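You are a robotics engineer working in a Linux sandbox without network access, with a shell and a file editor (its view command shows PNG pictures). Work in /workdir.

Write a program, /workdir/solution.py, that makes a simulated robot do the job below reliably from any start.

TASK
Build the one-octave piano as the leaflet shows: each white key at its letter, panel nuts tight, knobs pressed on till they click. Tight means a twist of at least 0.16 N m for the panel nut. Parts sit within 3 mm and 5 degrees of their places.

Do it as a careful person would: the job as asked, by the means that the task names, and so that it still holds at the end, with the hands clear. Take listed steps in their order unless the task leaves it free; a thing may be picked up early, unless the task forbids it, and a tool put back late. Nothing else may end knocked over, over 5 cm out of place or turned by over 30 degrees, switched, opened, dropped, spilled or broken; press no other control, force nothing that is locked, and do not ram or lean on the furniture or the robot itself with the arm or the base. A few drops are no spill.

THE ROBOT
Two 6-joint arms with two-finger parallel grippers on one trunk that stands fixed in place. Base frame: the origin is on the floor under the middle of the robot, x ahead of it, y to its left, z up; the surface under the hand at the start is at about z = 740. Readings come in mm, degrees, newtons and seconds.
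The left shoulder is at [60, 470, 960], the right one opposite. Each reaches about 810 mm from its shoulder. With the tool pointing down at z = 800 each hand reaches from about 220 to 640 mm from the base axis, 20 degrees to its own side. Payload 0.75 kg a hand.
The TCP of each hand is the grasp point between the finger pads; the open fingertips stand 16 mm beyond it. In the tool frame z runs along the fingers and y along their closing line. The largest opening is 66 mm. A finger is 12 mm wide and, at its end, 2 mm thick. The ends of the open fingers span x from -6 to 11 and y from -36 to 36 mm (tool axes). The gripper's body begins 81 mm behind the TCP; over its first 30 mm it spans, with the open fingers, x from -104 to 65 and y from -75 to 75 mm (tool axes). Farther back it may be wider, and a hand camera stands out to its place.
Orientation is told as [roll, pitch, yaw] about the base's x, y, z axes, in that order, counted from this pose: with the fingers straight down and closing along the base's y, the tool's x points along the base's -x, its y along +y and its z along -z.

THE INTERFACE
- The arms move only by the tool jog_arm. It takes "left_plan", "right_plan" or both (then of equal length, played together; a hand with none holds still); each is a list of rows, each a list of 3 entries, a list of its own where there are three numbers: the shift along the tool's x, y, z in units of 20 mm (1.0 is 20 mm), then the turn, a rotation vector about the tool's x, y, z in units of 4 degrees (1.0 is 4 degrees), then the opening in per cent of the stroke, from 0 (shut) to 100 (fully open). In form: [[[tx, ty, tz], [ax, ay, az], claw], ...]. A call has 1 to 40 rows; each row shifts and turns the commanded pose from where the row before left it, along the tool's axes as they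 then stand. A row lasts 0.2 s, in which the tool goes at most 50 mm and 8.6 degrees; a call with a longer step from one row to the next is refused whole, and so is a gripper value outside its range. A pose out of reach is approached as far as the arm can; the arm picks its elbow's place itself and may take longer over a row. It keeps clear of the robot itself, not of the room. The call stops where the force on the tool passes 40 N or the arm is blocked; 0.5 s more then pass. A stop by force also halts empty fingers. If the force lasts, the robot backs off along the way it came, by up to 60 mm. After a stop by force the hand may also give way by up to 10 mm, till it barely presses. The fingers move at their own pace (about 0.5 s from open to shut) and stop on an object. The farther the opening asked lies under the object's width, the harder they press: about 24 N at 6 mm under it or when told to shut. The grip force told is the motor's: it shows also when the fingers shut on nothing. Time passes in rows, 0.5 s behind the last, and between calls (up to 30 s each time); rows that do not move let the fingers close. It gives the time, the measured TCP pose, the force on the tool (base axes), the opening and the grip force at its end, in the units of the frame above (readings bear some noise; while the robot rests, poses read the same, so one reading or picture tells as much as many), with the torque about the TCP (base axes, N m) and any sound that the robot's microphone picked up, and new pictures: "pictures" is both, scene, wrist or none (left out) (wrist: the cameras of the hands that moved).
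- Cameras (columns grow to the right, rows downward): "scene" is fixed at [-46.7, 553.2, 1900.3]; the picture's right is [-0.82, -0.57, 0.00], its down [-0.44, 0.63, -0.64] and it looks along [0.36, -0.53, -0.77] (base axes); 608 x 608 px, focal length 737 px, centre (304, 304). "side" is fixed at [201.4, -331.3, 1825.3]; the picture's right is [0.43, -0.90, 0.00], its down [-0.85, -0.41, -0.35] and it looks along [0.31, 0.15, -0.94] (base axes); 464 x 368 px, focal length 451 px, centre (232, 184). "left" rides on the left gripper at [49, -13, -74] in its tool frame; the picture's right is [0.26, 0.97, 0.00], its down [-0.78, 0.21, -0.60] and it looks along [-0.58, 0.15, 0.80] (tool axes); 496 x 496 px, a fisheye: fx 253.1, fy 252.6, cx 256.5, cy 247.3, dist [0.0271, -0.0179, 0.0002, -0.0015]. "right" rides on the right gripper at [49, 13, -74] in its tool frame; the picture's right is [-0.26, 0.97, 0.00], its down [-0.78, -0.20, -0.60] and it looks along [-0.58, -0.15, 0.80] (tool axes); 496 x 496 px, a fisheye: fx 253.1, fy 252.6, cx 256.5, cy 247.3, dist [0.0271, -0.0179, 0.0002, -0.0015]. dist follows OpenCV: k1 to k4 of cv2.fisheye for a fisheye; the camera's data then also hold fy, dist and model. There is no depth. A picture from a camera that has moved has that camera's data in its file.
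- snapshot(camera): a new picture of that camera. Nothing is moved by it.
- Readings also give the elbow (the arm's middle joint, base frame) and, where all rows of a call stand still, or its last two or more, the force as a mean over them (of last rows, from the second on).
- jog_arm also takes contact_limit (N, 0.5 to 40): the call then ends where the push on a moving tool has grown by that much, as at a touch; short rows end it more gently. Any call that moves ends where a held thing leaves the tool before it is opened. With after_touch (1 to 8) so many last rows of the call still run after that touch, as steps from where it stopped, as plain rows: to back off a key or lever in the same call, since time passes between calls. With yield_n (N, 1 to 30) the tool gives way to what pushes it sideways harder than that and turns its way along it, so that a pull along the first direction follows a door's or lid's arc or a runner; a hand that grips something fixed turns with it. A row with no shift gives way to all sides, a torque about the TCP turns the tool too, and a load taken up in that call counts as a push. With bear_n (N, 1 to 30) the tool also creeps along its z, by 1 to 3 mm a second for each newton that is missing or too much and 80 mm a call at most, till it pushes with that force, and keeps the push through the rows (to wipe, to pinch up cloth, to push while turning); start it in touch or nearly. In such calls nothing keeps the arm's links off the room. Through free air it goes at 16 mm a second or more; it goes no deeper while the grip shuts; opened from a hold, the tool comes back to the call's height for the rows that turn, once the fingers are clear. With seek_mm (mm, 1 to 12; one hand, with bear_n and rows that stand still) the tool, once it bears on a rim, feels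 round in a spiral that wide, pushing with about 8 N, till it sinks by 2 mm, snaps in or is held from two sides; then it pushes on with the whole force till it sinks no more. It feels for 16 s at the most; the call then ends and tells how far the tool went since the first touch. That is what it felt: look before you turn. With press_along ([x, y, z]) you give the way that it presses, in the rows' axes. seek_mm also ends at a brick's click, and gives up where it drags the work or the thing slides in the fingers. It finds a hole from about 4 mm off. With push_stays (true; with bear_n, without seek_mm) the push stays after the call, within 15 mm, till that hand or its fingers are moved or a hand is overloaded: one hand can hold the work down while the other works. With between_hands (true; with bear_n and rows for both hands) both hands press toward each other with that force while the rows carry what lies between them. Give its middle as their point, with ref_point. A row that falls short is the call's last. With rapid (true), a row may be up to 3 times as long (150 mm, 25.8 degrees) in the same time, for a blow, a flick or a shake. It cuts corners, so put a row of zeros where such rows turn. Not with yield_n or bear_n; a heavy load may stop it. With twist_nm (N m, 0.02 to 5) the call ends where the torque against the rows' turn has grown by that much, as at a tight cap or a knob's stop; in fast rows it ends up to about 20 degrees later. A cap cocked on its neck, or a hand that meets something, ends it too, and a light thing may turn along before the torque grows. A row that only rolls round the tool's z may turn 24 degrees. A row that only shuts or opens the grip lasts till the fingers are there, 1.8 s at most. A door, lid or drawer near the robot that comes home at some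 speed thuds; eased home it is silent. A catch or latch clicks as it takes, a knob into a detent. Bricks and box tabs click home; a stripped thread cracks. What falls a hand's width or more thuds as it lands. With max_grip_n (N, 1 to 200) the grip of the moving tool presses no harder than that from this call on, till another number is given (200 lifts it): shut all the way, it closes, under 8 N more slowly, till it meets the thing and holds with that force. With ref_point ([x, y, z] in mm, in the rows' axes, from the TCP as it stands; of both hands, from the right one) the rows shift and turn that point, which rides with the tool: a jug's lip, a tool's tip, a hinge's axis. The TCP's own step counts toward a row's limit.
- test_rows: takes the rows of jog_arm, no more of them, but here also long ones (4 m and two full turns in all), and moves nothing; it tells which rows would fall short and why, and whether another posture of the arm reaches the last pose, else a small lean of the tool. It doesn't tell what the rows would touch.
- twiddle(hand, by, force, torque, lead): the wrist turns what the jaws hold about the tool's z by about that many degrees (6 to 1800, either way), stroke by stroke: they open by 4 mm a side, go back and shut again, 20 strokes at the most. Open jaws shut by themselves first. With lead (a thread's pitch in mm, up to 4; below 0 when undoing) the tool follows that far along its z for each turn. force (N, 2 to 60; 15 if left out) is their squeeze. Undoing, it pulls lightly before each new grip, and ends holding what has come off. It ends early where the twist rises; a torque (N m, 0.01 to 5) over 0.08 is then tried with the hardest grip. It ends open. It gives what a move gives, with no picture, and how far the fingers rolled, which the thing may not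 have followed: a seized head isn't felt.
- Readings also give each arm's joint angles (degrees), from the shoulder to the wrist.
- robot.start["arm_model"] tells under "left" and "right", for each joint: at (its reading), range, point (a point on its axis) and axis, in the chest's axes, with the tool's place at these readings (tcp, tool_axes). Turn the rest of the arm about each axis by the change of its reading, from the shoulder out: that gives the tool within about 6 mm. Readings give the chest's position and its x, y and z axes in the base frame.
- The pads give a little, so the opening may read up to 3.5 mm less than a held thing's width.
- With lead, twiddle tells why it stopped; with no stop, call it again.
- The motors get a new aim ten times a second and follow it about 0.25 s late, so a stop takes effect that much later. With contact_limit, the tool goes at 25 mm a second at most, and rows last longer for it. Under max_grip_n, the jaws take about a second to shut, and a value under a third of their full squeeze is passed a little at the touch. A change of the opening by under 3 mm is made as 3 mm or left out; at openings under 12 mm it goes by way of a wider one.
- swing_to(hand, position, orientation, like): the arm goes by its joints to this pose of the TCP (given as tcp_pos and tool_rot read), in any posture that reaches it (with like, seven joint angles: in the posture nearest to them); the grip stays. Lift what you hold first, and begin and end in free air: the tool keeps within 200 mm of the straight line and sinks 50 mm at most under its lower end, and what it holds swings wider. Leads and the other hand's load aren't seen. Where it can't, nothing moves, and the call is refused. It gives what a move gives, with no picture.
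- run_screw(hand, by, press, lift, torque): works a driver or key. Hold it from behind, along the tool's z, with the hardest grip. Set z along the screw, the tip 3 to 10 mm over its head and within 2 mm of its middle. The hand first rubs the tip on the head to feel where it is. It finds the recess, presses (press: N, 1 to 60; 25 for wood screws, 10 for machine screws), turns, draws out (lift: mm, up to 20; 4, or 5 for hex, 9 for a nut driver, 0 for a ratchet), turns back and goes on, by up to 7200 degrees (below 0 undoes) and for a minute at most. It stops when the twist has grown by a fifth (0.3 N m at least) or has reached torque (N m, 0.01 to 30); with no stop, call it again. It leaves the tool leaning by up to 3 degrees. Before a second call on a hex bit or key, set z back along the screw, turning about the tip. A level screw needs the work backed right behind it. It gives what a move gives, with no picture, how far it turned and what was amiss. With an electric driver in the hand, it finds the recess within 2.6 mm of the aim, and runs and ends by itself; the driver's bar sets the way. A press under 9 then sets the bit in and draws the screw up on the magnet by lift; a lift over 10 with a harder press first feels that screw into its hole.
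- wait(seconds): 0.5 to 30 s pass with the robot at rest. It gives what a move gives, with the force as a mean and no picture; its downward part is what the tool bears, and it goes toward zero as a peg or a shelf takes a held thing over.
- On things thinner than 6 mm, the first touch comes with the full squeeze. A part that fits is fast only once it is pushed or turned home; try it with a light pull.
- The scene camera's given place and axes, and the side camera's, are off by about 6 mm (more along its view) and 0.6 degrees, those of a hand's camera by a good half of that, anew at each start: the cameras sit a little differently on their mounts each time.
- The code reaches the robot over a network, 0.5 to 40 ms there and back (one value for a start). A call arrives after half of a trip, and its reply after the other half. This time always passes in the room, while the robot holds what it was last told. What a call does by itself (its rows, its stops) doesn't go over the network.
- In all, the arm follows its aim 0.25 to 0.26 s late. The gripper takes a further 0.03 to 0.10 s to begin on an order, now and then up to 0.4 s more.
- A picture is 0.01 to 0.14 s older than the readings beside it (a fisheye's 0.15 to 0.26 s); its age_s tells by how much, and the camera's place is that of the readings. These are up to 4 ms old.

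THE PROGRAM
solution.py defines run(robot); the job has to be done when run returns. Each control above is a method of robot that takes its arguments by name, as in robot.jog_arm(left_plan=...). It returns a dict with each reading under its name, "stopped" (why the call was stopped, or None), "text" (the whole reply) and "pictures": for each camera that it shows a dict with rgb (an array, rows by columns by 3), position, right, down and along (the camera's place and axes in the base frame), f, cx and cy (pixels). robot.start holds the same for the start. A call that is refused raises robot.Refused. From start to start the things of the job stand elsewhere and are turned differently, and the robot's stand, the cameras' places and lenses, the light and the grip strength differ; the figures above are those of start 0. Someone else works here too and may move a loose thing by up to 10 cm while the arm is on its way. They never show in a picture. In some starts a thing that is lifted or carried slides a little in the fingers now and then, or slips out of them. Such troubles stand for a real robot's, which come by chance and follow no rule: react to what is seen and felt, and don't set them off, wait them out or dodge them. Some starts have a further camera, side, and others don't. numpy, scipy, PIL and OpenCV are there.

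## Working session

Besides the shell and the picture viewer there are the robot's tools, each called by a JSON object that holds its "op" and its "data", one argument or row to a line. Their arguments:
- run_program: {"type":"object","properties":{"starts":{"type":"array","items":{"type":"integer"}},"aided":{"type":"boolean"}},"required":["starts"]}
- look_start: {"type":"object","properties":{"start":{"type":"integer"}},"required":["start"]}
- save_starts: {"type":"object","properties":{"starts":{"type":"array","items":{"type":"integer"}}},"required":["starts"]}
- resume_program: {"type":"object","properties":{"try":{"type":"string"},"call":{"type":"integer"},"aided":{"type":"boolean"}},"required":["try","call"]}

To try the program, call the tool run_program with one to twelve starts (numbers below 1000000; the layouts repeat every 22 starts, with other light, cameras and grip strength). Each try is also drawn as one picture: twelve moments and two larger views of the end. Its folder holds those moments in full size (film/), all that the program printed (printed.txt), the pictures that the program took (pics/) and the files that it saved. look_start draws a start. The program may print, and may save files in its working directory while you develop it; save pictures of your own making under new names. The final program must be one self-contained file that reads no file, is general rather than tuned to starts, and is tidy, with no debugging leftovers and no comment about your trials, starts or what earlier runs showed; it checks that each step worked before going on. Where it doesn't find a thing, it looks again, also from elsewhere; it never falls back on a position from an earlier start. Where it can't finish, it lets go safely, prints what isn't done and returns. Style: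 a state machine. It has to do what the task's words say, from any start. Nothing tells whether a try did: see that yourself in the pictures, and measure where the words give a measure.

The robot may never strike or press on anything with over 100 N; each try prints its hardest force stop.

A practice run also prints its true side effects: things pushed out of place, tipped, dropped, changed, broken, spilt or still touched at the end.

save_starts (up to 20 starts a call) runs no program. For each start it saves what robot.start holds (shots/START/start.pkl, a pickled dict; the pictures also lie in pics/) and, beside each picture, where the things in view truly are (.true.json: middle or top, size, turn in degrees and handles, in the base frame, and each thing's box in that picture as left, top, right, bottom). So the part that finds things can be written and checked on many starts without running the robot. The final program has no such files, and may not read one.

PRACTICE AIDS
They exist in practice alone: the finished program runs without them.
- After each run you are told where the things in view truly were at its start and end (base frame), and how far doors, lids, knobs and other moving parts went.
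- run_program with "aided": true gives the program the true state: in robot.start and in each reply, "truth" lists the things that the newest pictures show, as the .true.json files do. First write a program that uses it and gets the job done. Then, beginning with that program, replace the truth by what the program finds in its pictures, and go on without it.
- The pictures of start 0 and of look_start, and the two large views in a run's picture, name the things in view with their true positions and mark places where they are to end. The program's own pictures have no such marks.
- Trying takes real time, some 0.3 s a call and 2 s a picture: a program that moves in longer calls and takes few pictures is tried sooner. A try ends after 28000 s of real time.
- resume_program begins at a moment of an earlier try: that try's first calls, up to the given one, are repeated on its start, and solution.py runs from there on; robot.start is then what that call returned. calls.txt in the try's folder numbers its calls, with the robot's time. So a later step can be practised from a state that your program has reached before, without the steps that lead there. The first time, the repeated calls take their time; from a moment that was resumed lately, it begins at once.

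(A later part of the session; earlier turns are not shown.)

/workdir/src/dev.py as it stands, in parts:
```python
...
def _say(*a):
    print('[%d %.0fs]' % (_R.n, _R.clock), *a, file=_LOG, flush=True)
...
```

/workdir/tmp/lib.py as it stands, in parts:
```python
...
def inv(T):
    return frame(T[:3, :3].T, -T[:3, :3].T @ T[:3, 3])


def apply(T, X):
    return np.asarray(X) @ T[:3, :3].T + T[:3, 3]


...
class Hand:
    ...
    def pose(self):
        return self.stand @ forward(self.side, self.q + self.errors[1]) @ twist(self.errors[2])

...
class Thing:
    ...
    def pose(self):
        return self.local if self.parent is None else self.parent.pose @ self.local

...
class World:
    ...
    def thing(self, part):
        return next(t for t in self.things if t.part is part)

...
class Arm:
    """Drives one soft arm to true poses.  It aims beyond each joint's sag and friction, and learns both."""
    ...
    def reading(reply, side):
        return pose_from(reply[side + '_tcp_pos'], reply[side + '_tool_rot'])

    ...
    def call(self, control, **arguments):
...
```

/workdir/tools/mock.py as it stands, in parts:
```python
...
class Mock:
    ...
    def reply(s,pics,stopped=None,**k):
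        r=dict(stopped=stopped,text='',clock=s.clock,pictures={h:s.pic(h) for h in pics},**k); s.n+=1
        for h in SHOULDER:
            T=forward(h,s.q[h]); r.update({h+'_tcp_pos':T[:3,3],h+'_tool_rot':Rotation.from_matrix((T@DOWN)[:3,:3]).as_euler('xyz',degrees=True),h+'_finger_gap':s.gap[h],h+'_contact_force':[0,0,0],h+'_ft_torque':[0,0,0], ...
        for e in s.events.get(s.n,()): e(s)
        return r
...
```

```bash
cd /workdir; cat lib/10_shapes.py lib/15_kit.py
```

```text
# ---------------------------------------------------------------- shapes

PAINT = dict(table=(120, 124, 124), ivory=(205, 202, 188), ink=(45, 45, 48), black=(34, 34, 36), lead=(85, 90, 102),
             wood=(150, 102, 58), navy=(52, 62, 88), felt=(110, 38, 38), pot=(30, 85, 55), steel=(150, 155, 165),
             shaft=(95, 95, 105), white=(195, 195, 190), pcb=(45, 120, 68), rubber=(140, 140, 140), hole=(22, 24, 28),
             socket=(60, 58, 48), brass=(150, 118, 35), red=(170, 45, 42), yellow=(190, 155, 35), green=(40, 135, 72))
FACE_SHADE = (0.58, 0.58, 0.58, 0.58, 0.3, 1.0)
SHADOW_TRUST, MIRRORED = 0.25, np.array([125, 123, 115])


class Shape:
    """A solid of boxes and upright posts, with painted strokes on its top faces."""

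    def __init__(self, boxes=(), posts=(), strokes=(), pitch=2.5, shade=FACE_SHADE):
        self.recipe = boxes, posts, strokes
        self.boxes = np.array([b[:6] for b in boxes], np.float32).reshape(-1, 3, 2)
        self.posts = np.array([p[:5] for p in posts], np.float32).reshape(-1, 5)
        self.strokes = [(np.array(s[0], np.float32), s[1], s[2]) for s in strokes]
        self.faces = np.array([np.multiply(PAINT[s[-1]], k) for s in (*boxes, *posts, *strokes) for k in shade])
        self.glossy = np.flatnonzero([b[-1] == 'black' for b in boxes])
        corners = [self.boxes[:, :, 0], self.boxes[:, :, 1]]
        for sign, z in ((-1, 3), (1, 4)):
            corners.append(np.c_[self.posts[:, :2] + sign * self.posts[:, 2:3], self.posts[:, z]])
        self.lo, self.hi = np.vstack(corners).min(0), np.vstack(corners).max(0)
        self.middle, self.radius = (self.lo + self.hi) / 2, float(norm(self.hi - self.lo)) / 2
        self.round, self.edges = not boxes, self.sample_edges(pitch)

    def sample_edges(self, pitch):
        """Rows of point, tangent, the normals of the two faces, post radius (outlines only) and trust."""
        out, axes = [], np.eye(3)

        def add(P, t, n1, n2, radius=0, trust=1):
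            out.append(np.hstack([P] + [np.broadcast_to(v, (len(P), len(np.atleast_1d(v).T))) for v in (t, n1, n2, radius, trust)]))

        def spread(length):
            n = max(1, int(round(length / pitch)))
            return ((np.arange(n) + 0.5) / n)[:, None]

        for box in self.boxes:
            flat = box[2, 1] - box[2, 0] < 0.2
            for a, b, c in ((0, 1, 2), (1, 0, 2), (2, 0, 1)):
                for sb, sc in ((0, 0), (0, 1), (1, 0), (1, 1)):
                    if not (flat and (a == 2 or sc == 0)):
                        start = axes[a] * box[a, 0] + axes[b] * box[b, sb] + axes[c] * box[c, sc]
                        span = box[a, 1] - box[a, 0]
                        add(start + spread(span) * span * axes[a], axes[a], axes[b] * (2 * sb - 1), axes[c] * (2 * sc - 1),
                            trust=SHADOW_TRUST if c == 2 and sc == 0 else 1)
        for x, y, r, z0, z1 in self.posts:
            a = 2 * np.pi * spread(max(8 * pitch, 4 * np.pi * r))
            out_dir, round_dir = np.c_[np.cos(a), np.sin(a), 0 * a], np.c_[-np.sin(a), np.cos(a), 0 * a]
            add([x, y, z1] + r * out_dir, round_dir, out_dir, axes[2])
            if z1 - z0 > 0.2:
                add([x, y, z0] + r * out_dir, round_dir, out_dir, out_dir, trust=SHADOW_TRUST)
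                for side in (-r, r):
                    add([x, y, z0] + spread(2 * (z1 - z0)) * (z1 - z0) * axes[2], axes[2], 0 * axes[2], 0 * axes[2], side)
        for lines, _, z in self.strokes:
            for x0, y0, x1, y1 in lines:
                d = np.array([x1 - x0, y1 - y0, 0])
                add([x0, y0, z] + spread(1.5 * np.linalg.norm(d)) * d, d / np.linalg.norm(d), axes[2], axes[2])
        return np.vstack(out)

    def colours(self, eye):
        """The colour of every face from this eye point; glossy ones mirror the room at a grazing view."""
        faces, boxes = self.faces.reshape(-1, 6, 3).copy(), self.boxes[self.glossy]
        facing = np.abs(eye[:, None] - boxes).reshape(-1, 6) / norm(eye - boxes.mean(2))[:, None]
        faces[self.glossy] += MIRRORED * (1 - facing.clip(0, 1)[..., None]) ** 5
        return faces.reshape(-1, 3)

    def outline(self, eye):
        """Edge points, tangents and trust of the edges that may show from this eye point."""
        E = self.edges
        P, view = E[:, :3].copy(), eye - E[:, :3]
        rim = E[:, 12] != 0
        level = np.maximum(np.hypot(view[rim, 0], view[rim, 1]), 1e-6)[:, None]
        lean = np.clip(np.abs(E[rim, 12:13]) / level, 0, 1)
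        toward = view[rim, :2] / level
        P[rim, :2] += E[rim, 12:13] * np.sqrt(1 - lean ** 2) * toward[:, ::-1] * (-1, 1) + np.abs(E[rim, 12:13]) * lean * toward
        keep = np.flatnonzero(rim | ((view * E[:, 6:9]).sum(1) > 0) | ((view * E[:, 9:12]).sum(1) > 0))
        return P[keep], E[keep, 3:6], E[keep, 13]

    def cast(self, eye, rays):
        """Distance to the first hit of each ray and the face that it hits (6 numbers a solid, top last)."""
        n, eye = len(rays), eye.astype(np.float32)
        far, face = np.full(n, np.inf, np.float32), np.zeros(n, int)
        D = np.where(np.abs(rays) < 1e-7, 1e-7, rays).astype(np.float32).T.copy()
        step = 1 / D

        def slab(lo, hi, step):
            a, b = (lo - eye)[:, None] * step, (hi - eye)[:, None] * step
            near = np.minimum(a, b)
            enter = near.max(0)
            return near, enter, (enter < np.maximum(a, b).min(0)) & (enter > 0)

        a, b = (self.lo - eye)[:, None] * step, (self.hi - eye)[:, None] * step
        sel = np.flatnonzero(np.maximum(np.minimum(a, b).max(0), 0) < np.maximum(a, b).min(0))
        if not len(sel):
            return far, face
        D, step = D[:, sel], step[:, sel]
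        t, f = far[sel], face[sel]
        for i, box in enumerate(self.boxes):
            near, enter, hit = slab(box[:, 0], box[:, 1], step)
            k = np.flatnonzero(hit & (enter < t))
            axis = near[:, k].argmax(0)
            t[k], f[k] = enter[k], 6 * i + 2 * axis + (D[axis, k] < 0)
        level = D[0] ** 2 + D[1] ** 2
        for i, (x, y, r, z0, z1) in enumerate(self.posts, len(self.boxes)):
            ex, ey = x - eye[0], y - eye[1]
            room = r * r * level - (ex * D[1] - ey * D[0]) ** 2
            k = np.flatnonzero(room > 0)
            mid, half = (ex * D[0, k] + ey * D[1, k]) / level[k], np.sqrt(room[k]) / level[k]
            a, b = (z0 - eye[2]) * step[2, k], (z1 - eye[2]) * step[2, k]
            cap = np.minimum(a, b)
            enter = np.maximum(mid - half, cap)
            hit = (enter < np.minimum(mid + half, np.maximum(a, b))) & (enter > 0) & (enter < t[k])
            t[k[hit]], f[k[hit]] = enter[hit], 6 * i + 5 * (cap >= mid - half)[hit]
        if self.strokes:
            X = eye[:, None] + D * np.minimum(t, 1e4)
            for i, (lines, width, z) in enumerate(self.strokes, len(self.boxes) + len(self.posts)):
                lo, hi = lines.reshape(-1, 2).min(0) - width, lines.reshape(-1, 2).max(0) + width
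                k = np.flatnonzero((np.abs(X[2] - z) < 0.05) & (X[0] > lo[0]) & (X[0] < hi[0]) & (X[1] > lo[1]) & (X[1] < hi[1]))
                f[k[stroke_distance(X[:2, k].T, lines) < width / 2]] = 6 * i + 5
        far[sel], face[sel] = t, f
        return far, face

    def distance(self, X):
        """How far each point lies from the solid; below 0 inside."""
        X = X[:, None]
        box = np.maximum(self.boxes[:, :, 0] - X, X - self.boxes[:, :, 1])
        x, y, r, z0, z1 = self.posts.T
        post = np.stack([np.hypot(X[..., 0] - x, X[..., 1] - y) - r, np.maximum(z0 - X[..., 2], X[..., 2] - z1)], -1)
        return np.hstack([norm(np.maximum(d, 0)) + np.minimum(d.max(2), 0) for d in (box, post)]).min(1)


def stroke_distance(X, lines):
    d, rel = lines[:, 2:] - lines[:, :2], X[:, None] - lines[:, :2]
    u = np.clip((rel * d).sum(2) / (d * d).sum(1), 0, 1)
    return np.linalg.norm(rel - u[..., None] * d, axis=2).min(1, initial=1e9)


# ---------------------------------------------------------------- the kit
# Every part has its origin in the middle of its underside, x toward the high notes and y toward the rear.

def arc(x, y, a, b, start, stop, n):
    return [(x + a * math.cos(t), y + b * math.sin(t)) for t in np.radians(np.linspace(start, stop, n + 1))]


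def segments(paths, x=0.0, y=0.0, scale=1.0):
    return [(x + scale * a[0], y + scale * a[1], x + scale * b[0], y + scale * b[1])
            for path in paths for a, b in zip(path, path[1:])]


GLYPHS = dict(C=[arc(0.2, 0, 5.1, 5.7, 35, 325, 10)],
              D=[[(-4.6, 5.7), (-4.6, -5.7), *arc(-0.5, 0, 5.6, 5.7, -90, 90, 6), (-4.6, 5.7)]],
              E=[[(5.2, 5.7), (-4.4, 5.7), (-4.4, -5.7), (5.2, -5.7)], [(-4.4, 0), (3.9, 0)]],
              F=[[(5, 5.7), (-3.4, 5.7), (-3.4, -5.7)], [(-3.4, -0.7), (4.8, -0.7)]],
              G=[[*arc(0.1, 0, 5.3, 5.7, 38, 315, 10), (5, -3.6), (5, -0.6), (0.8, -0.6)]],
              A=[[(-5.1, -5.8), (-0.7, 5.7), (0.7, 5.7), (5.1, -5.8)], [(-3.5, -2.3), (3.5, -2.3)]],
              B=[[(-4.7, 5.7), (-4.7, -5.7), *arc(1.7, -2.7, 3.3, 3, -90, 90, 4), (-4.7, 0.3)],
                 [*arc(1.4, 3, 3, 2.7, -90, 90, 4), (-4.7, 5.7)]])
LETTERS = 'CDEFGABC'
LETTER_X = 23.6 * (np.arange(8) - 3.5)
PIN_X = np.r_[-94.4 + 14.16 * (np.arange(5) + 0.5), -23.6 + 94.4 / 7 * (np.arange(7) + 0.5), 77.88]
WHITE_PINS, BLACK_PINS = (0, 2, 4, 5, 7, 9, 11, 12), (1, 3, 6, 8, 10)
SHAFT_X = dict(red=-50.1, yellow=0.0, green=50.1)
FLOOR_Z, RAIL_Z, DECK_Z, POST_Z = 12.0, 21.5, 47.0, 66.0
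KEY_HEIGHT, PANEL_HEIGHT = 12.5, 8.0
SHAFT_Y, STUD_X, STUD_Y, KEY_Z = 68.0, 107.0, 52.0, 20.35
KEY_PINS = ((45.3, 34.0), (-5.7, 28.5))


def case_shape():
    boxes = [(-118, 118, -82, 82, 3, FLOOR_Z, 'navy'), (-97, 97, -82, -77.8, FLOOR_Z, 18.1, 'navy'),
             (-97, 97, 76, 82, FLOOR_Z, DECK_Z, 'navy'), (-97, 97, 37.8, 52.9, FLOOR_Z, RAIL_Z, 'felt')]
    posts = []
    for side, x in ((-1, (-118, -97)), (1, (97, 118))):
        boxes += [(*x, -82, 21.8, FLOOR_Z, 27.9, 'wood'), (*x, 21.8, 82, FLOOR_Z, DECK_Z, 'wood')]
        posts += [(side * STUD_X, STUD_Y, 2.5, DECK_Z, POST_Z, 'steel'), (side * 70, -44.3, 2.4, FLOOR_Z, 18.2, 'white')]
    for x in SHAFT_X.values():
        boxes.append((x - 6.4, x + 6.4, SHAFT_Y - 6.4, SHAFT_Y + 6.4, FLOOR_Z, 41, 'pot'))
        posts.append((x, SHAFT_Y, 2.95, 41, POST_Z, 'shaft'))
    letters = [(segments(GLYPHS[c], x, -62.2, 0.975), 2.8, FLOOR_Z, 'white') for c, x in zip(LETTERS, LETTER_X)]
    return Shape(boxes, posts, letters)


def white_shape(i):
    x, h = PIN_X[WHITE_PINS[i]] - LETTER_X[i], KEY_HEIGHT
    half = 6.5 if i < 3 else 6.3
    body = [(-11.3, 11.3, -64, -24.9, 0, h, 'ivory'), (x - half, x + half, -24.9, 64.4, 0, h, 'ivory')]
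    if i == 7:
        body = [(-11.3, 11.3, -64, 64.4, 0, h, 'ivory')]
    return Shape(body + [(x - 5.3, x + 5.3, 38.2, 51.2, h, 25.3, 'lead'), (x - 2.5, x + 2.5, 54.3, 59.3, h, h + 0.02, 'socket')],
                 [], [(segments(GLYPHS[LETTERS[i]], 0, -51, 0.93), 1.7, h, 'ink')])


def black_shape():
    return Shape([(-5.85, 5.85, -44, 44, 0, KEY_HEIGHT, 'black'), (-5.35, 5.35, -43, 5.7, KEY_HEIGHT, 22.2, 'black'),
                  (-5.3, 5.3, 18.2, 31.2, KEY_HEIGHT, 25.3, 'lead')])


def board_shape():
    return Shape([(-94, 94, -19.5, 19.5, 0, 1.5, 'pcb'), (-92.5, 92.5, 2.7, 15.1, 1.5, 9.5, 'rubber')],
                 [(x, -11.4, 2.85, 1.5, 1.52, 'table') for x in (-70, 70)])


def panel_shape():
    h = PANEL_HEIGHT
    holes = [(x, -1, 3.5, h, h + 0.02, 'hole') for x in (-STUD_X, STUD_X)]
    holes += [(x, 15, 3.75, h, h + 0.02, 'hole') for x in SHAFT_X.values()]
    rings = [(segments([arc(x, 15, 11.25, 11.25, 0, 360, 20)]), 2.5, h, paint) for paint, x in SHAFT_X.items()]
    return Shape([(-118, 118, -29, 29, 0, h, 'navy')], holes, rings)


def nut_shape():
    return Shape([], [(0, 0, 11.4, 2.9, 13.35, 'brass'), (0, 0, 3.3, 13.35, 13.37, 'socket'), (0, 0, 6, 0, 2.9, 'brass')], pitch=2)


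def knob_shape(paint):
    return Shape([], [(0, 0, 9.35, 0, 14.6, paint), (0, 0, 8.1, 14.6, 16.6, paint)], pitch=2, shade=[0.85] * 6)


class Part:
    """A piece of the kit, its seat in the case, and its sockets: each with how high above the seat it meets its pin."""

    def __init__(self, name, kind, shape, seat=None, sockets=()):
        self.name, self.kind, self.shape, self.seat = name, kind, shape, seat
        self.sockets, self.meets = np.reshape(sockets, (-1, 3)) * (1, 1, 0), np.reshape(sockets, (-1, 3))[:, 2]


def key(name, kind, shape, x, y, pin_x):
    return Part(name, kind, shape, shift(x, y, KEY_Z), [(pin_x - x, pin_y - y, top - KEY_Z) for pin_y, top in KEY_PINS])


def cap(name, kind, shape, x, y):
    return Part(name, kind, shape, shift(x, y, DECK_Z + PANEL_HEIGHT), [(0, 0, POST_Z - DECK_Z - PANEL_HEIGHT)])


WHITE_NAMES = ('key C', 'key D', 'key E', 'key F', 'key G', 'key A', 'key B', 'wide key C')
CASE = Part('case', 'case', case_shape())
BOARD = Part('contact board', 'board', board_shape(), shift(0, -32.9, 10.8), [(x, -11.4, 7.4) for x in (-70, 70)])
WHITES = [key(name, 'white', white_shape(i), LETTER_X[i], -11.5, PIN_X[WHITE_PINS[i]]) for i, name in enumerate(WHITE_NAMES)]
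BLACKS = [key(f'black key {n}', 'black', black_shape(), PIN_X[i], 8.5, PIN_X[i]) for n, i in enumerate(BLACK_PINS, 1)]
PANEL = Part('top panel', 'panel', panel_shape(), shift(0, 53, DECK_Z), [(x, -1, POST_Z - DECK_Z) for x in (-STUD_X, STUD_X)])
NUTS = [cap(f'{name} nut', 'nut', nut_shape(), x, STUD_Y) for name, x in (('left', -STUD_X), ('right', STUD_X))]
KNOBS = [cap(f'{paint} knob', paint, knob_shape(paint), x, SHAFT_Y + 0.2) for paint, x in SHAFT_X.items()]
LEAFLET = [BOARD, *WHITES, *BLACKS, PANEL, *NUTS, *KNOBS]
BATTEN_HEIGHT = 14.0
BATTENS = Shape([(x - 6, x + 6, -25, 25, -BATTEN_HEIGHT, 0, 'wood') for x in (-75, 75)] + [(-69, 69, -8, 8, -BATTEN_HEIGHT, -9, 'wood')])
PINS = Shape([], [(x, y, 1.7, FLOOR_Z, top, 'steel') for x in PIN_X for y, top in KEY_PINS])
WALL = Shape([(-500, 500, -200, 0, 0, 500, 'white')], pitch=500)
LEAFLET_STAND = Shape([(0.45 * z, 250, -270, 270, z, z + 40, 'white') for z in range(40, 280, 40)], pitch=500)


@functools.cache
def assembled(parts):
    """The case with these parts in their seats, as one shape."""
    boxes, posts, strokes = (list(solids) for solids in CASE.shape.recipe)
    for part in parts:
        x, y, z = part.seat[:3, 3]
        boxes += [(*np.add(b[:6], (x, x, y, y, z, z)), b[6]) for b in part.shape.recipe[0]]
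        posts += [(*np.add(p[:5], (x, y, 0, z, z)), p[5]) for p in part.shape.recipe[1]]
        strokes += [(np.add(s[0], (x, y, x, y)), s[1], s[2] + z, s[3]) for s in part.shape.recipe[2]]
    return Shape(boxes, posts, strokes)


def tail_x(part):
    """How far the tail of a white key lies beside its middle."""
    return part.shape.boxes[-1, 0].mean() if part.kind == 'white' else 0.0
```

```bash
cd /workdir; cat lib/20_vision.py
```

```text
# ---------------------------------------------------------------- pictures

LENS_RADIUS, HUE = 282, 1.7
FINGER_WIRE = np.array([(17.9, 20.1, -28.6), (8.67, 1.75, 16), (8.67, 0, 16), (-1.26, 0, 16), (-17.8, 4.5, -30.6)])
FINGER_HULLS = [[(8.7, 0, 16), (8.7, 1.8, 16), (-1.3, 0, 16), (-1.3, 1.8, 16),
                 (20.5, 25.6, -41), (20.5, 4, -41), (-26, 5, -54), (-26, 25, -54)],
                [(x, y, z) for x, z in arc(16.5, -48, 11, 11, 0, 360, 12) for y in (5.5, 27)],
                list(itertools.product((-24, 20.5), (5.5, 25.6), (-54, -74)))]


class View:
    """One picture of a hand camera, with its fisheye lens and a mask of the pixels that show the room."""

    def __init__(self, data):
        self.rgb = np.asarray(data['rgb'], np.float32)
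        self.focal, self.centre = np.array([data['f'], data['fy']]), np.array([data['cx'], data['cy']])
        self.dist, self.size = data['dist'], np.array(self.rgb.shape[1::-1])
        u, _, vt = np.linalg.svd(np.array([data['right'], data['down'], data['along']]).T)
        self.told = frame(u @ vt, data['position'])
        self.angles = np.linspace(0, 1.5, 600)
        self.free = np.zeros(self.rgb.shape[:2], np.uint8)
        cv2.circle(self.free, tuple(int(c) for c in self.centre), LENS_RADIUS, 1, -1)
        self.free[:2] = self.free[-2:] = self.free[:, :2] = self.free[:, -2:] = 0
        self.blurred = {0: self.rgb}

    def bend(self, t):
        k, s = self.dist, t * t
        return t * (1 + s * (k[0] + s * (k[1] + s * (k[2] + s * k[3]))))

    def project(self, X):
        r = np.hypot(X[..., :1], X[..., 1:2]) + 1e-9
        return X[..., :2] * (self.bend(np.minimum(np.arctan2(r, X[..., 2:]), 1.5)) / r) * self.focal + self.centre

    def rays(self, uv):
        m = (uv - self.centre) / self.focal
        r = np.hypot(m[..., :1], m[..., 1:]) + 1e-9
        t = np.interp(r, self.bend(self.angles), self.angles)
        return np.concatenate([m / r * np.sin(t), np.cos(t)], -1)

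    def sees(self, uv):
        x, y = (np.clip(uv[..., i] + 0.5, 0, self.size[i] - 1).astype(int) for i in (0, 1))
        return self.free[y, x] > 0

    def colours(self, uv, blur=0):
        if blur not in self.blurred:
            self.blurred[blur] = cv2.GaussianBlur(self.rgb, (0, 0), blur)
        return cv2.remap(self.blurred[blur], uv.astype(np.float32), None, cv2.INTER_CUBIC, borderMode=cv2.BORDER_REPLICATE)

    def hide_hand(self, mount, gap):
        rows, columns = np.indices(self.size[::-1] // 4) * 4 + 1.5
        body = self.rays(np.dstack([columns, rows])) @ mount[2, :3] < 0.17
        mask = cv2.resize(body.astype(np.uint8), tuple(self.size), interpolation=cv2.INTER_NEAREST)
        for hull in FINGER_HULLS:
            P, u = np.array(hull) + (0, gap / 2, 0), np.linspace(0, 0.5, 4)[:, None, None, None]
            P = (P * u + P[:, None] * (1 - u)).reshape(-1, 3)
            for side in (-1, 1):
                uv = self.project(apply(inv(mount), P * (1, side, 1)))
                cv2.fillConvexPoly(mask, cv2.convexHull(np.round(uv).astype(np.int32)), 1)
        self.free[cv2.dilate(mask, np.ones((7, 7), np.uint8)) > 0] = 0


def calibrate_mount(views, told, gap):
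    """The camera's true pose on the tool, from the outline of the open fingers."""
    points, ahead, sides = [], [], []
    for side in (-1, 1):
        wire = (FINGER_WIRE + (0, gap / 2, 0)) * (1, side, 1)
        for a, u in ((0, np.linspace(0.06, 0.94, 14)), (2, np.linspace(0.15, 0.85, 5)), (3, np.linspace(0.06, 0.94, 14))):
            points += [wire[a] + k * (wire[a + 1] - wire[a]) for k in u]
            ahead += [wire[a] + (k + 0.01) * (wire[a + 1] - wire[a]) for k in u]
            sides += [[side]] * len(u)

    def image(v, P=np.array(points)):
        return views[0].project(apply(inv(told @ twist(v)), P))

    def brightness(uv, blur):
        return np.mean([view.colours(uv, blur).mean(2) for view in views], 0)

    along = image(np.zeros(6), np.array(ahead)) - image(np.zeros(6))
    normal = along[:, ::-1] * (-1, 1) * sides / norm(along)[:, None]
    guesses = [np.array([x, y, z, 0, 0, 0]) for x in range(-12, 13) for y in range(-12, 13) for z in (-5, 0, 5)]
    uv = np.array([image(v) for v in guesses])
    step = np.sqrt(np.abs(brightness(uv + 3 * normal, 1.5)) + 1) - np.sqrt(np.abs(brightness(uv - 3 * normal, 1.5)) + 1)
    v = guesses[np.clip(step, -1, 2.5).sum(1).argmax()]
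    for reach in (8, 5, 3, 2):
        offsets, uv = np.arange(-reach, reach + 0.1, 0.25), image(v)
        slope = 4 * np.gradient(brightness(uv[:, None] + offsets[:, None] * normal[:, None], 0.7), axis=1)
        best = offsets[slope.argmax(1)]
        weight, edge = np.clip(slope.max(1) / 8, 0, 1) * (np.abs(best) < reach - 0.2), uv + best[:, None] * normal
        v = least_squares(lambda v: np.r_[((image(v) - edge) * normal).sum(1) * weight / 0.3, v / (6, 6, 7, 0.5, 0.5, 0.5)],
                          v, loss='soft_l1', x_scale='jac').x
    return told @ twist(v)


def render(scene, rays):
    """Cast rays (camera axes) into a list of (shape, pose in the camera); give distance, thing and face."""
    far, thing, face = np.full(len(rays), np.inf), np.full(len(rays), -1), np.zeros(len(rays), int)
    for i, (shape, T) in enumerate(scene):
        middle = apply(T, shape.middle)
        room = middle @ middle - shape.radius ** 2
        k = np.flatnonzero(rays @ middle > (math.sqrt(room) if room > 0 else -np.inf))
        if len(k):
            t, f = shape.cast(inv(T)[:3, 3], rays[k] @ T[:3, :3])
            nearer = t < far[k]
            k = k[nearer]
            far[k], thing[k], face[k] = t[nearer], i, f[nearer]
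    return far, thing, face


def palette(scene):
    """Expected colour of every face of the scene (the table's comes first) and each thing's first row."""
    parts = [np.array([PAINT['table']], float)] + [shape.colours(inv(T)[:3, 3]) for shape, T in scene]
    return np.vstack(parts), np.r_[np.cumsum([len(p) for p in parts])[:-1], 0]


class Probes:
    """Short lines across the edges that a scene should show, each matched along itself with the picture."""
    HALF = 8

    def __init__(self, view, scene, which, scale, reach, learn=()):
        self.place(view, scene, which, scale)
        wide = int(round(2 * reach / scale))
        self.shifts = np.arange(-wide, wide + 1) * scale / 2
        self.score, self.strength = np.zeros((len(self.uv), len(self.shifts))), np.zeros(len(self.uv))
        if len(self.uv):
            self.match(view, scene, scale, wide, learn)

    def place(self, view, scene, which, scale):
        """Choose the edge points that are in sight, and find how their pictures move with their things."""
        rows = []
        for i in which:
            shape, T = scene[i]
            P, tangent, trust = shape.outline(inv(T)[:3, 3])
            X = apply(T, P)
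            uv = view.project(X)
            along = view.project(X + 0.1 * tangent @ T[:3, :3].T) - uv
            length = norm(along)
            k = np.flatnonzero(view.sees(uv) & (X[:, 2] > 5) & (length > 0.03 * view.focal[0] / norm(X)))
            normal = along[k, ::-1] * (-1, 1) / length[k, None]
            heading = np.arctan2(normal[:, 1], normal[:, 0]) % np.pi // (np.pi / 4)
            slope = 10 * ((view.project(X[k, None] + 0.1 * T[:3, :3].T) - uv[k, None]) * normal[:, None]).sum(2)
            rows.append(np.c_[uv[k], normal, norm(X[k]), np.full(len(k), i), heading, trust[k],
                              slope, np.radians(np.cross(P[k], slope))])
        A = np.vstack(rows)
        sides = A[:, None, :2] + np.array([[-0.3], [0.3]]) * A[:, None, 2:4]
        far, thing, _ = (v.reshape(-1, 2) for v in render(scene, view.rays(sides).reshape(-1, 3)))
        A = A[(np.abs(far.min(1) - A[:, 4]) < 0.6 + 0.012 * A[:, 4]) & (thing == A[:, 5:6]).any(1)]
        cell = np.c_[A[:, :2] // max(4, 2 * scale), A[:, 5:7]] @ (1e6, 1e3, 10, 1)
        A = A[np.unique(cell, return_index=True)[1]]
        A = A[view.sees(A[:, None, :2] + scale * np.array([[-3], [0], [3]]) * A[:, None, 2:4]).all(1)]
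        self.uv, self.normal, self.thing, self.trust, self.slope = A[:, :2], A[:, 2:4], A[:, 5].astype(int), A[:, 7], A[:, 8:]

    def match(self, view, scene, scale, wide, learn):
        """Correlate the expected colour steps with the picture at every shift; the things to learn take their colours from it."""
        half, n = self.HALF, len(self.uv)
        line = self.uv[:, None] + (np.arange(-half - wide, half + wide)[:, None] + 0.5) * scale / 2 * self.normal[:, None]
        _, thing, face = render(scene, view.rays(line[:, wide:-wide]).reshape(-1, 3))
        colours, first = palette(scene)
        ids = (first[thing] + face).reshape(n, -1)
        aside = self.normal[:, None, ::-1] * (-1, 1) * scale
        seen = sum(view.colours(line + k * aside, 0 if scale <= 1 else 0.6 * scale) for k in (-1, 0, 1)) / 3
        if len(learn):
            here, pure = seen[:, wide:-wide], np.zeros(ids.shape, bool)
            pure[:, 3:-3] = (ids[:, 3:-3] == ids[:, :-6]) & (ids[:, 3:-3] == ids[:, 6:])
            pure &= np.isin(thing, [-1, *learn]).reshape(n, -1)
            total = np.stack([np.bincount(ids[pure], here[pure][:, c], len(colours)) for c in range(3)], 1)
            colours = total + 4 * colours * here.mean((0, 1)) / colours[ids].mean((0, 1))
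            colours /= np.bincount(ids[pure], minlength=len(colours))[:, None] + 4
        colours, seen = (HUE * c - (HUE - 1) * c.mean(-1, keepdims=True) for c in (colours, seen))
        model = gaussian_filter1d(colours[ids], 1.7, axis=1, mode='nearest')
        window = np.exp(-0.5 * (np.arange(1 - half, half) / 3.6) ** 2)
        expected = np.diff(model, axis=1) / (model.mean((1, 2)) + 8)[:, None, None]
        level = uniform_filter1d(seen.mean(2), 2 * half, axis=1)[:, half:half + 2 * wide + 1] + 8
        slopes = np.diff(gaussian_filter1d(seen, 0.8, axis=1), axis=1)
        power = (expected ** 2).sum(2) @ window
        match = np.einsum('nsck,nkc->ns', sliding_window_view(slopes, len(window), axis=1), expected * window[:, None]) / level
        found = sliding_window_view((slopes ** 2).sum(2), len(window), axis=1) @ window / level ** 2
        self.score = 1.12 * match / np.sqrt((power[:, None] + 1e-3) * (found + 0.25 * power[:, None] + 1e-3))
        self.score *= view.sees(line[:, half:half + 2 * wide + 1])
        self.strength = self.trust * power / (power + 0.012)

    def nearest(self, at, spread):
        """The best match of each probe near the given shifts: its shift and its weight."""
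        n, s = np.arange(len(at)), self.score
        peak = np.zeros(s.shape, bool)
        peak[:, 1:-1] = (s[:, 1:-1] >= s[:, :-2]) & (s[:, 1:-1] > s[:, 2:])
        quality = np.clip((s - 0.35) / 0.45, 0, 1.2) * peak
        k = np.clip((quality * np.exp(-0.5 * ((self.shifts - at[:, None]) / spread) ** 2)).argmax(1), 1, len(self.shifts) - 2)
        a, b, c = s[n, k - 1], s[n, k], s[n, k + 1]
        found = self.shifts[k] + np.clip(0.5 * (c - a) / np.maximum(2 * b - a - c, 1e-6), -0.5, 0.5) * (self.shifts[1] - self.shifts[0])
        return found, np.minimum(quality[n, k], 1) * self.strength / (1 + ((found - at) / (0.6 * spread)) ** 2) ** 2

    def agreement(self, at, i):
        """Which share of a thing's edges the picture bears out at these shifts, along and across it, and how many there are."""
        mine = self.thing == i
        good, strength, slope = self.nearest(at, 3.0)[1][mine], self.strength[mine], self.slope[mine, :2] ** 2
        share, facing = good.sum() / (strength.sum() + 1), slope / (slope.sum(1, keepdims=True) + 1e-9)
        return min(share, 1.6 * ((good @ facing + 3 * share) / (strength @ facing + 3)).min()), strength.sum()

    def best_of(self, twists, count):
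        """The twists of a single thing that bring its edges onto the best matches."""
        k = np.round((twists @ self.slope.T - self.shifts[0]) / (self.shifts[1] - self.shifts[0])).astype(int)
        gain = np.pad(np.clip(self.score, 0, 1) ** 2 * self.strength[:, None], ((0, 0), (1, 1)))
        return twists[np.argsort(-gain[np.arange(len(gain)), np.clip(k + 1, 0, gain.shape[1] - 1)].sum(1))[:count]]


STAGES = ((4, 24), (2, 10), (1, 4.5))


def spreads(scale, reach):
    return np.geomspace(0.7 * reach, 0.9 * scale, 5)


def fit(view, shape, T, sigma, others=(), about=np.eye(4)):
    """Fit one shape from the pose T in the camera, known to sigma in some frame of it; give pose, agreement and edge count."""
    freedom, start, scatter = adjoint(about) * sigma, T, True
    stiffness = np.linalg.inv(freedom @ freedom.T)
    doubt = 2 * (max(sigma[:3]) + math.radians(max(sigma[3:])) * shape.radius) * view.focal[0] / norm(T[:3, 3])
    for (scale, reach), finer in zip(STAGES + STAGES[-1:], (14, 5, 0, 0)):
        if doubt < finer:
            continue
        probes = Probes(view, [(shape, T), *others], [0], scale, reach)
        J, v, prior = probes.slope, np.zeros(6), untwist(inv(start) @ T)
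        if len(J) < 4:
            return T, 0.0, 0.0
        if scatter:
            v, scatter = probes.best_of(np.random.default_rng(0).normal(size=(3000, 6)) @ freedom.T, 1)[0], False
            reach = 3 * scale
        for spread in spreads(scale, reach):
            found, w = probes.nearest(J @ v, spread)
            weighted = J.T * w / scale ** 2
            v = np.linalg.solve(weighted @ J + stiffness, weighted @ found - stiffness @ prior)
        T = T @ twist(v)
    return (T, *probes.agreement(J @ v, 0))


def tone_of(rgb):
    """Colours on a scale where shadows count little and hue much."""
    level = np.log(np.maximum(rgb, 0) + 12)
    return 2.2 * level - 1.6 * level.mean(-1, keepdims=True)


def likeness(view, shape, T, box, others=()):
    """How well the colours inside a box (x0, x1, y0, y1, z) of a shape correlate with the picture."""
    X = np.stack(np.broadcast_arrays(np.linspace(box[0], box[1], 36), np.linspace(box[2], box[3], 36)[:, None], box[4]), -1)
    X, scene = apply(T, X), [(shape, T), *others]
    uv = view.project(X)
    _, thing, face = render(scene, (X / norm(X)[..., None]).reshape(-1, 3))
    colours, first = palette(scene)
    pixel = np.maximum(norm(uv[18, 1] - uv[18, 0]), 0.1), np.maximum(norm(uv[1, 18] - uv[0, 18]), 0.1)
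    model = cv2.GaussianBlur(colours[first[thing] + face].reshape(36, 36, 3), (0, 0), 0.9 / pixel[0], sigmaY=0.9 / pixel[1])
    ok = view.sees(uv)
    if ok.mean() < 0.7:
        return 0.0
    a, b = (c[ok] - c[ok].mean(0) for c in (tone_of(model), tone_of(view.colours(uv, 0.6))))
    return (a * b).sum() / math.sqrt((a * a).sum() * (b * b).sum() + 1e-6)


class TopView:
    """A picture laid flat on the table, as colour contrast, with the known things wiped out."""
    PITCH, RANGE = 2.0, 280.0

    def __init__(self, view, camera, scene, height):
        self.origin = np.r_[camera[:2, 3] + 90 * camera[:2, 2], TABLE_Z + height]
        ticks = np.arange(-self.RANGE, self.RANGE + 1, self.PITCH)
        W = np.stack(np.broadcast_arrays(ticks, ticks[:, None], 0), -1) + self.origin
        X = apply(inv(camera), W)
        uv, distance = view.project(X), norm(X)
        taken = render(scene, (X / distance[..., None]).reshape(-1, 3))[1].reshape(distance.shape) >= 0
        clear = view.sees(uv) & (camera[2, 3] - self.origin[2] > 0.5 * distance)
        self.clear = clear & (cv2.dilate(taken.astype(np.uint8), np.ones((3, 3), np.uint8)) == 0)
        tone = tone_of(view.colours(uv, 0.6))
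        weight = self.clear[..., None].astype(np.float32)
        tone = (tone - np.median(tone[self.clear], 0) if self.clear.any() else tone) * weight
        around = cv2.blur(tone, (21, 21)) / (cv2.blur(weight, (21, 21))[..., None] + 0.05)
        self.image = (tone + (1 - weight) * around).astype(np.float32)

    def template(self, shape):
        x, y = (np.arange(-n, n + 1) * self.PITCH for n in np.round((shape.hi[:2] + 7) / self.PITCH))
        X = np.stack(np.broadcast_arrays(x, y[:, None], -2000.0), -1).reshape(-1, 3)
        far, face = shape.cast(np.array([0, 0, 2000.0]), X / norm(X)[:, None])
        colours = np.where(np.isfinite(far)[:, None], shape.faces[face], PAINT['table']).reshape(len(y), len(x), 3)
        tone = cv2.GaussianBlur(tone_of(colours), (0, 0), 0.8)
        return (tone - tone.mean((0, 1))).astype(np.float32)

    def candidates(self, shape, count, least=0.4):
        """The places (x, y, yaw) that look most like the shape from above."""
        template, n = self.template(shape), len(self.image)
        size, power = template.shape[1::-1], float((template ** 2).sum())
        best, best_yaw = np.zeros((n, n), np.float32), np.zeros((n, n))
        for yaw in [0] if shape.round else range(0, 180, 10):
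            M = cv2.getRotationMatrix2D(((n - 1) / 2, (n - 1) / 2), yaw, 1)
            image = cv2.warpAffine(self.image, M, (n, n))
            energy = cv2.transform(cv2.blur(image ** 2, size) - cv2.blur(image, size) ** 2, np.ones((1, 3))) * size[0] * size[1]
            for half, pattern in ((0, template), (180, template[::-1, ::-1].copy())):
                match = np.zeros((n, n), np.float32)
                match[size[1] // 2:-(size[1] // 2), size[0] // 2:-(size[0] // 2)] = cv2.matchTemplate(image, pattern, cv2.TM_CCORR)
                score = cv2.warpAffine(match / np.sqrt(power * (np.maximum(energy, 0) + 0.2 * power)), M, (n, n), flags=cv2.WARP_INVERSE_MAP)
                best_yaw[score > best] = yaw + half
                best = np.maximum(best, score)
        best *= cv2.dilate(self.clear.astype(np.uint8), np.ones((9, 9), np.uint8))
        places = []
        while len(places) < count and best.max() > least:
            row, column = np.unravel_index(best.argmax(), best.shape)
            places.append((*(self.origin[:2] + np.array([column, row]) * self.PITCH - self.RANGE), best_yaw[row, column]))
            box = cv2.boxPoints(((float(column), float(row)), size, best_yaw[row, column]))
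            cv2.fillConvexPoly(best, np.round(box).astype(np.int32), 0)
        return places
```

```bash
cd /workdir; cat tmp/x.py; cat tools/build.sh; cat src/dev.py; grep -h twists runs/029_start*/log.txt | cut -c1-150
```

```text
def _st(arm,tag,job):
    r=arm.reply; T=inv(job.world.case.pose@job.thing.part.seat)@arm.pose
    _say(tag,'q',arm.hand.q.round(2),'tip',apply(T,(0,0,16)).round(1),'F',r['right_contact_force'],r['right_ft_torque'],arm.gap,r['right_grip_force'],re.findall('heard.*',r['text']))
def _tighten(self):
    arm=self.arm; _st(arm,'X0',self); tw=[0,0]
    for i in range(8):
        arm.roll_to(arm.hand.q[5] + 2.5, 1, picture=i in(0,3,7)); tw.append(arm.torque); _st(arm,'X',self)
        if i in (0,3,7): cv2.imwrite(f't{i}.png',np.asarray(arm.reply['pictures']['right']['rgb'])[:,:,::-1])
    return 0
_roll=Arm.roll_to
def _r(self,*a,**k):
    if 'twist_nm' in k: _st(self,'Xpre',_J)
    return _roll(self,*a,**k)
Arm.roll_to=_r
Job.tighten=_tighten
#!/bin/bash
# build.sh [STOP expr] [resume state file]
cd /workdir
{ cat lib/*.py; cat src/dev.py; echo "STOP = lambda job: ${1:-False}"; echo "RESUME = '${2:+/workdir/$2}'"; [ -n "$3" ] && cat $3; } > solution.py
python -c "import ast;ast.parse(open('solution.py').read())"


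# ================================================================ development hooks
import pickle as _pickle, time as _time, os as _os, io as _io, traceback as _tb
np.set_printoptions(suppress=True, linewidth=200, precision=2)
def _table(robot):
    T = {k: v for k, v in globals().items() if isinstance(v, (type, Shape, Part)) and not k.startswith('_')}
    for p in [CASE, *LEAFLET]: T['part ' + p.name] = p; T['shape ' + p.name] = p.shape
    T['robot'] = robot
    return T
def _dump(obj, path, robot=None):
    ids = {id(v): k for k, v in _table(robot).items() if v is not None}
    class P(_pickle.Pickler):
        def persistent_id(self, o): return ids.get(id(o))
    with open(path, 'wb') as f: P(f).dump(obj)
def _load(path, robot=None):
    T = _table(robot)
    class U(_pickle.Unpickler):
        def persistent_load(self, k): return T[k]
    return U(open(path, 'rb')).load()
class _Robot:
    def __init__(s, r): s.r, s.n, s.start, s.clock = r, 0, r.start, 0; s.Refused = r.Refused; s.truth = None; s.looks = 0
    def __getattr__(s, k):
        f = getattr(s.r, k)
        def g(**a):
            rep = f(**a); s.n += 1; s.clock = rep.get('clock', s.clock)
            if rep.get('truth'): s.truth = rep['truth']
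            if rep.get('stopped') or k not in ('jog_arm', 'swing_to', 'snapshot') or set(a) - {'left_plan', 'right_plan', 'pictures', 'hand', 'position', 'orientation', 'like', 'camera'} or 'heard' in rep['text']:
                _say('CALL', k, {x: y for x, y in a.items() if 'plan' not in x}, ' | '.join(l for l in rep['text'].split('\n') if not l.startswith(('left_', 'chest', 'right_elbow', 'right_joint', 'clock', 'truth', 'right_t', 'right_contact')))[:900])
            return rep
        return g
_R = None; _LOG = None; _MOVES = []
def _say(*a):
    print('[%d %.0fs]' % (_R.n, _R.clock), *a, file=_LOG, flush=True)
def _draw(view, scene):
    im = (255 * (np.clip(view.rgb[:, :, ::-1], 0, 255) / 255) ** .7).astype(np.uint8).copy()
    if scene:
        pr = Probes(view, scene, range(len(scene)), 1, 4)
        if len(pr.uv):
            sh, w = pr.nearest(np.zeros(len(pr.uv)), 3.0); q = w / (pr.strength + 1e-9) * (1 + (sh / 1.8) ** 2) ** 2
            for uv, s, w, st in zip(pr.uv, sh, q, pr.strength):
                if st > 0.05:
                    cv2.circle(im, tuple(int(v) for v in np.round(uv * 8)), 4, (0, 255, 0) if w > .3 and abs(s) < .6 else (0, 255, 255) if w > .3 and abs(s) < 1.3 else (0, 0, 255) if w > .3 else (255, 0, 255), -1, cv2.LINE_AA, 3)
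    return im
_look0, _view0, _send0, _follow0 = World.look, View.__init__, Arm.send, Arm.follow
def _view(self, data): _view0(self, data); self.data = data
def _look(self, hand, view, focus=None):
    _R.looks = getattr(_R, 'looks', 0) + 1; name = 'look/%04d_%03d' % (_R.n, _R.looks)
    _dump((self, hand, view.data, np.packbits(view.free), focus), name + '.pkl'); t0 = _time.process_time()
    was = {t: (t.found, t.part.name) for t in self.things}; p0 = hand.pose
    r = _look0(self, hand, view, focus)
    news = ['%s%s' % ('+' if t.found else '-', t.part.name) for t in self.things if t.found != was[t][0]] + ['%s=>%s' % (was[t][1], t.part.name) for t in self.things if t.found and was[t][0] and t.part.name != was[t][1]]
    _say('look', name[5:], hand.side[0], '%.1fs' % (_time.process_time() - t0), 'jump %.1f' % norm(hand.pose[:3, 3] - p0[:3, 3]), 'case %.2f/%d' % (self.case.agreement, self.case.edges),
         '%s %.2f/%d' % (focus.part.name, focus.agreement, focus.edges) if focus else '', *news,
         'poor: ' + ','.join('%s %.2f/%d' % (t.part.name, t.agreement, t.edges) for t in self.things if t.found and t.edges > t.least_edges and t.agreement < .35))
    if focus is not None and focus.parent is hand:
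        _say('   in hand', untwist(shift(*-TIP) @ focus.local @ _J.leg.grip.held @ shift(*TIP)), 'to seat', untwist(inv(self.case.pose @ focus.part.seat) @ focus.pose))
    return r
def _send(self, aims, *a, **o):
    q0 = self.hand.q; r = _send0(self, aims, *a, **o)
    if len(aims): _MOVES.append((_R.n, _R.clock, self.side, q0, inverse(self.side, np.array(aims)), self.hand.q, getattr(self, 'target', None), self.sag.copy(), self.friction.copy(), _J.state.name, self.reply[self.side + '_contact_force'], self.gap))
    self.target = None
    return r
def _follow(self, poses, *a, **k):
    self.target = self.hand.readings_for(poses[-1]); return _follow0(self, poses, *a, **k)
def _trace(self, *a):
    if not isinstance(a[0], str):
        h = a[0]; R = self.world.case.pose[:3, :3]
        _say('   h %.1f' % h, (self.arm.miss(self.over_seat(h), apply(self.thing.local, self.thing.part.sockets)) @ R).ravel(), np.array(self.arm.reply['right_contact_force']), self.arm.gap)
    else: _say('  ', *a)
def run(robot):
    global _R, _LOG, _J
    World.look, View.__init__, Arm.send, Arm.follow, Job.trace = _look, _view, _send, _follow, _trace
    _R = _Robot(robot); _LOG = open('log.txt', 'w'); _os.makedirs('look', exist_ok=True); _os.makedirs('state', exist_ok=True)
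    if RESUME:
        _J, _R.n, _R.looks = _load(RESUME, _R)
    else: _J = Job(_R)
    if 'PREPARE' in globals(): PREPARE(_J)
    job = _J; t0 = _time.time()
    try:
        while job.state:
            _dump((job, _R.n, getattr(_R, 'looks', 0)), 'state/%04d_%s.pkl' % (_R.n, job.state.name), _R)
            if STOP(job): break
            extra = ''
            if job.state is State.PICK:
                g = job.leg.grip; extra = '%s tip %s lean %.0f head %.0f span %.0f open %.0f %s' % (job.leg.side, apply(g.tool, TIP), math.degrees(math.asin(g.held[2, 0])) * -1, yaw_of(g.held), g.span, job.leg.opening, '' if job.leg.spot is None else job.leg.spot[:2, 3])
            if job.state is State.PULL: extra = 'tip %s from %s %.0f to %s %.0f' % (apply(job.tug[0].tool, TIP), job.world.case.pose[:2, 3], yaw_of(job.world.case.pose), job.tug[2][-1][:2, 3], yaw_of(job.tug[2][-1]))
            if job.state is not State.CHOOSE: _say(job.state.name, job.todo[0].name if job.todo else '', extra)
            job.step()
    except Exception:
        _say(_tb.format_exc()); print(_tb.format_exc()[-600:])
    _say('end; real %.0f s, cpu %.0f s' % (_time.time() - t0, _time.process_time()))
    _pickle.dump(_MOVES, open('moves.pkl', 'wb'))
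[731 1455s]    twists [0.0, 0.0, 0.2, 0.27, 0.23, 0.21, 0.09]
[828 1672s]    twists [0.0, 0.0, 0.14, 0.23, 0.25, 0.27]
[655 1283s]    twists [0.0, 0.0, 0.17, 0.22, 0.18, 0.21, 0.19]
[745 1494s]    twists [0.0, 0.0, 0.15, 0.26, 0.18, 0.23, 0.29]
[636 1254s]    twists [0.0, 0.0, 0.19, 0.28, 0.34]
[737 1481s]    twists [0.0, 0.0, 0.15, 0.19, 0.21, 0.21, 0.23]
[672 1370s]    twists [0.0, 0.0, 0.18, 0.2, 0.24, 0.29]
[753 1569s]    twists [0.0, 0.0, 0.21, 0.33, 0.37]
[706 1439s]    twists [0.0, 0.0, 0.2, 0.04, 0.1, 0.04, 0.03]
[735 1482s]    twists [0.0, 0.0, 0.15, 0.17, -0.04, 0.04, 0.03]
[760 1518s]    twists [0.0, 0.0, 0.15, 0.17, 0.22, 0.21, 0.21]
[878 1761s]    twists [0.0, 0.0, 0.13, 0.18, 0.23, 0.25, 0.26]
[609 1211s]    twists [0.0, 0.0, 0.21, 0.28, 0.29]
[662 1330s]    twists [0.0, 0.0, 0.17, 0.24, 0.25]
[755 1542s]    twists [0.0, 0.0, 0.2, 0.22, 0.22, 0.22, 0.29]
[736 1487s]    twists [0.0, 0.0, 0.23, 0.17, 0.12, 0.08, -0.02]
[761 1524s]    twists [0.0, 0.0, 0.04, 0.16, 0.14, 0.12, 0.17]
[786 1560s]    twists [0.0, 0.0, 0.09, 0.11, 0.14, 0.16, 0.14]
[815 1601s]    twists [0.0, 0.0, -0.06, 0.05, -0.05, -0.06, 0.04]
[925 1834s]    twists [0.0, 0.0, 0.15, 0.26, 0.32]
[690 1376s]    twists [0.0, 0.0, 0.14, 0.22, 0.21, 0.2, 0.02]
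[772 1576s]    twists [0.0, 0.0, 0.19, 0.26, 0.26]
[702 1497s]    twists [0.0, 0.0, 0.19, 0.16, 0.19, 0.05, 0.11]
[727 1534s]    twists [0.0, 0.0, 0.15, 0.11, 0.08, 0.11, 0.03]
```

```bash
cd /workdir; cat > tmp/x.py <<'E'
def _st(arm,tag,job):
    r=arm.reply; T=inv(job.world.case.pose@job.thing.part.seat)@arm.pose
    _say(tag,'q',arm.hand.q.round(2),'tip',apply(T,(0,0,16)).round(1),'F',r['right_contact_force'],r['right_ft_torque'],'proj %.3f'%(-Arm.reading(r,'right')[:3,2]@r['right_ft_torque']),arm.gap,r['right_grip_force'],re.findall('heard.*',r['text']))
_roll=Arm.roll_to
def _r(self,*a,**k):
    if 'twist_nm' in k:
        _st(self,'Xpre',_J)
        self.call('twiddle',hand='right',by=400,torque=0.25,lead=1)
        _say(self.reply['text']); _st(self,'Xpost',_J)
        self.call('twiddle',hand='right',by=60,torque=0.3,lead=1)
        _say(self.reply['text']); _st(self,'Xpost',_J)
        raise SystemError
    return _roll(self,*a,**k)
Arm.roll_to=_r
E
tools/build.sh "_R.n>720" runs/029_start39/state/0691_SCREW.pkl tmp/x.py
```

```text
(no output)
```

{"op": "resume_program", "data": {
  "try": "029_start39",
  "call": 691
}}

```text
start 39: the program ran to its end; ended at 1515 s after 7 calls; force stops 0; side effects: none; picture: runs/031_start39/film.png
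truly, at the start (base frame, mm): piano case middle [610.0, -117.0, 773.0], turned 86.0 degrees; contact board middle [455.0, -136.0, 745.0], turned 99.0 degrees; white piano key middle [585.0, -368.0, 752.0], turned -83.0 degrees; white piano key middle [429.0, 43.0, 752.0], turned -90.0 degrees; white piano key middle [587.0, 165.0, 752.0], turned -65.0 degrees; white piano key middle [590.0, -311.0, 752.0], turned 91.0 degrees; white piano key middle [411.0, -375.0, 752.0], turned -100.0 degrees; white piano key middle [677.0, 274.0, 752.0], turned -115.0 degrees; white piano key middle [415.0, -304.0, 752.0], turned -99.0 degrees; wide piano key middle [624.0, 44.0, 752.0], turned -85.0 degrees; black piano key middle [633.0, 92.0, 752.0], turned -85.0 degrees; black piano key middle [438.0, 94.0, 752.0], turned -93.0 degrees; black piano key middle [598.0, -421.0, 752.0], turned -106.0 degrees; black piano key middle [445.0, 184.0, 752.0], turned -99.0 degrees; black piano key middle [535.0, -543.0, 752.0], turned 18.0 degrees; top panel middle [349.0, -130.0, 758.0], turned -90.0 degrees
truly, at the end (base frame, mm): piano case middle [499.0, -177.0, 773.0], turned 90.0 degrees; contact board middle [532.0, -176.0, 755.0], turned 90.0 degrees; white piano key middle [511.0, -259.0, 772.0], turned 91.0 degrees; white piano key middle [511.0, -235.0, 772.0], turned 91.0 degrees; white piano key middle [511.0, -212.0, 772.0], turned 91.0 degrees; white piano key middle [511.0, -189.0, 772.0], turned 90.0 degrees; white piano key middle [511.0, -165.0, 772.0], turned 90.0 degrees; white piano key middle [510.0, -141.0, 772.0], turned 91.0 degrees; white piano key middle [510.0, -118.0, 772.0], turned 90.0 degrees; wide piano key middle [510.0, -94.0, 772.0],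 turned 91.0 degrees; black piano key middle [490.0, -126.0, 772.0], turned 91.0 degrees; black piano key middle [490.0, -153.0, 772.0], turned 91.0 degrees; black piano key middle [491.0, -221.0, 772.0], turned 91.0 degrees; black piano key middle [490.0, -180.0, 772.0], turned 91.0 degrees; black piano key middle [491.0, -250.0, 772.0], turned 91.0 degrees; top panel middle [446.0, -178.0, 790.0], turned 91.0 degrees
Traceback (most recent call last):
  File "solution.py", line 2138, in run
    job.step()
    ~~~~~~~~^^
  File "solution.py", line 1625, in step
    self.state = getattr(self, self.state.name.lower())()
                 ~~~~~~~~~~~~~~~~~~~~~~~~~~~~~~~~~~~~~~^^
  File "solution.py", line 1944, in screw
    if not arm.roll_to(STROKE, 8, THREAD_PITCH, twist_nm=0.14) and arm.gap > self.leg.grip.width - 4.5:
           ~~~~~~~~~~~^^^^^^^^^^^^^^^^^^^^^^^^^^^^^^^^^^^^^^^^
  File "solution.py", line 2156, in _r
    raise SystemError
SystemError
```

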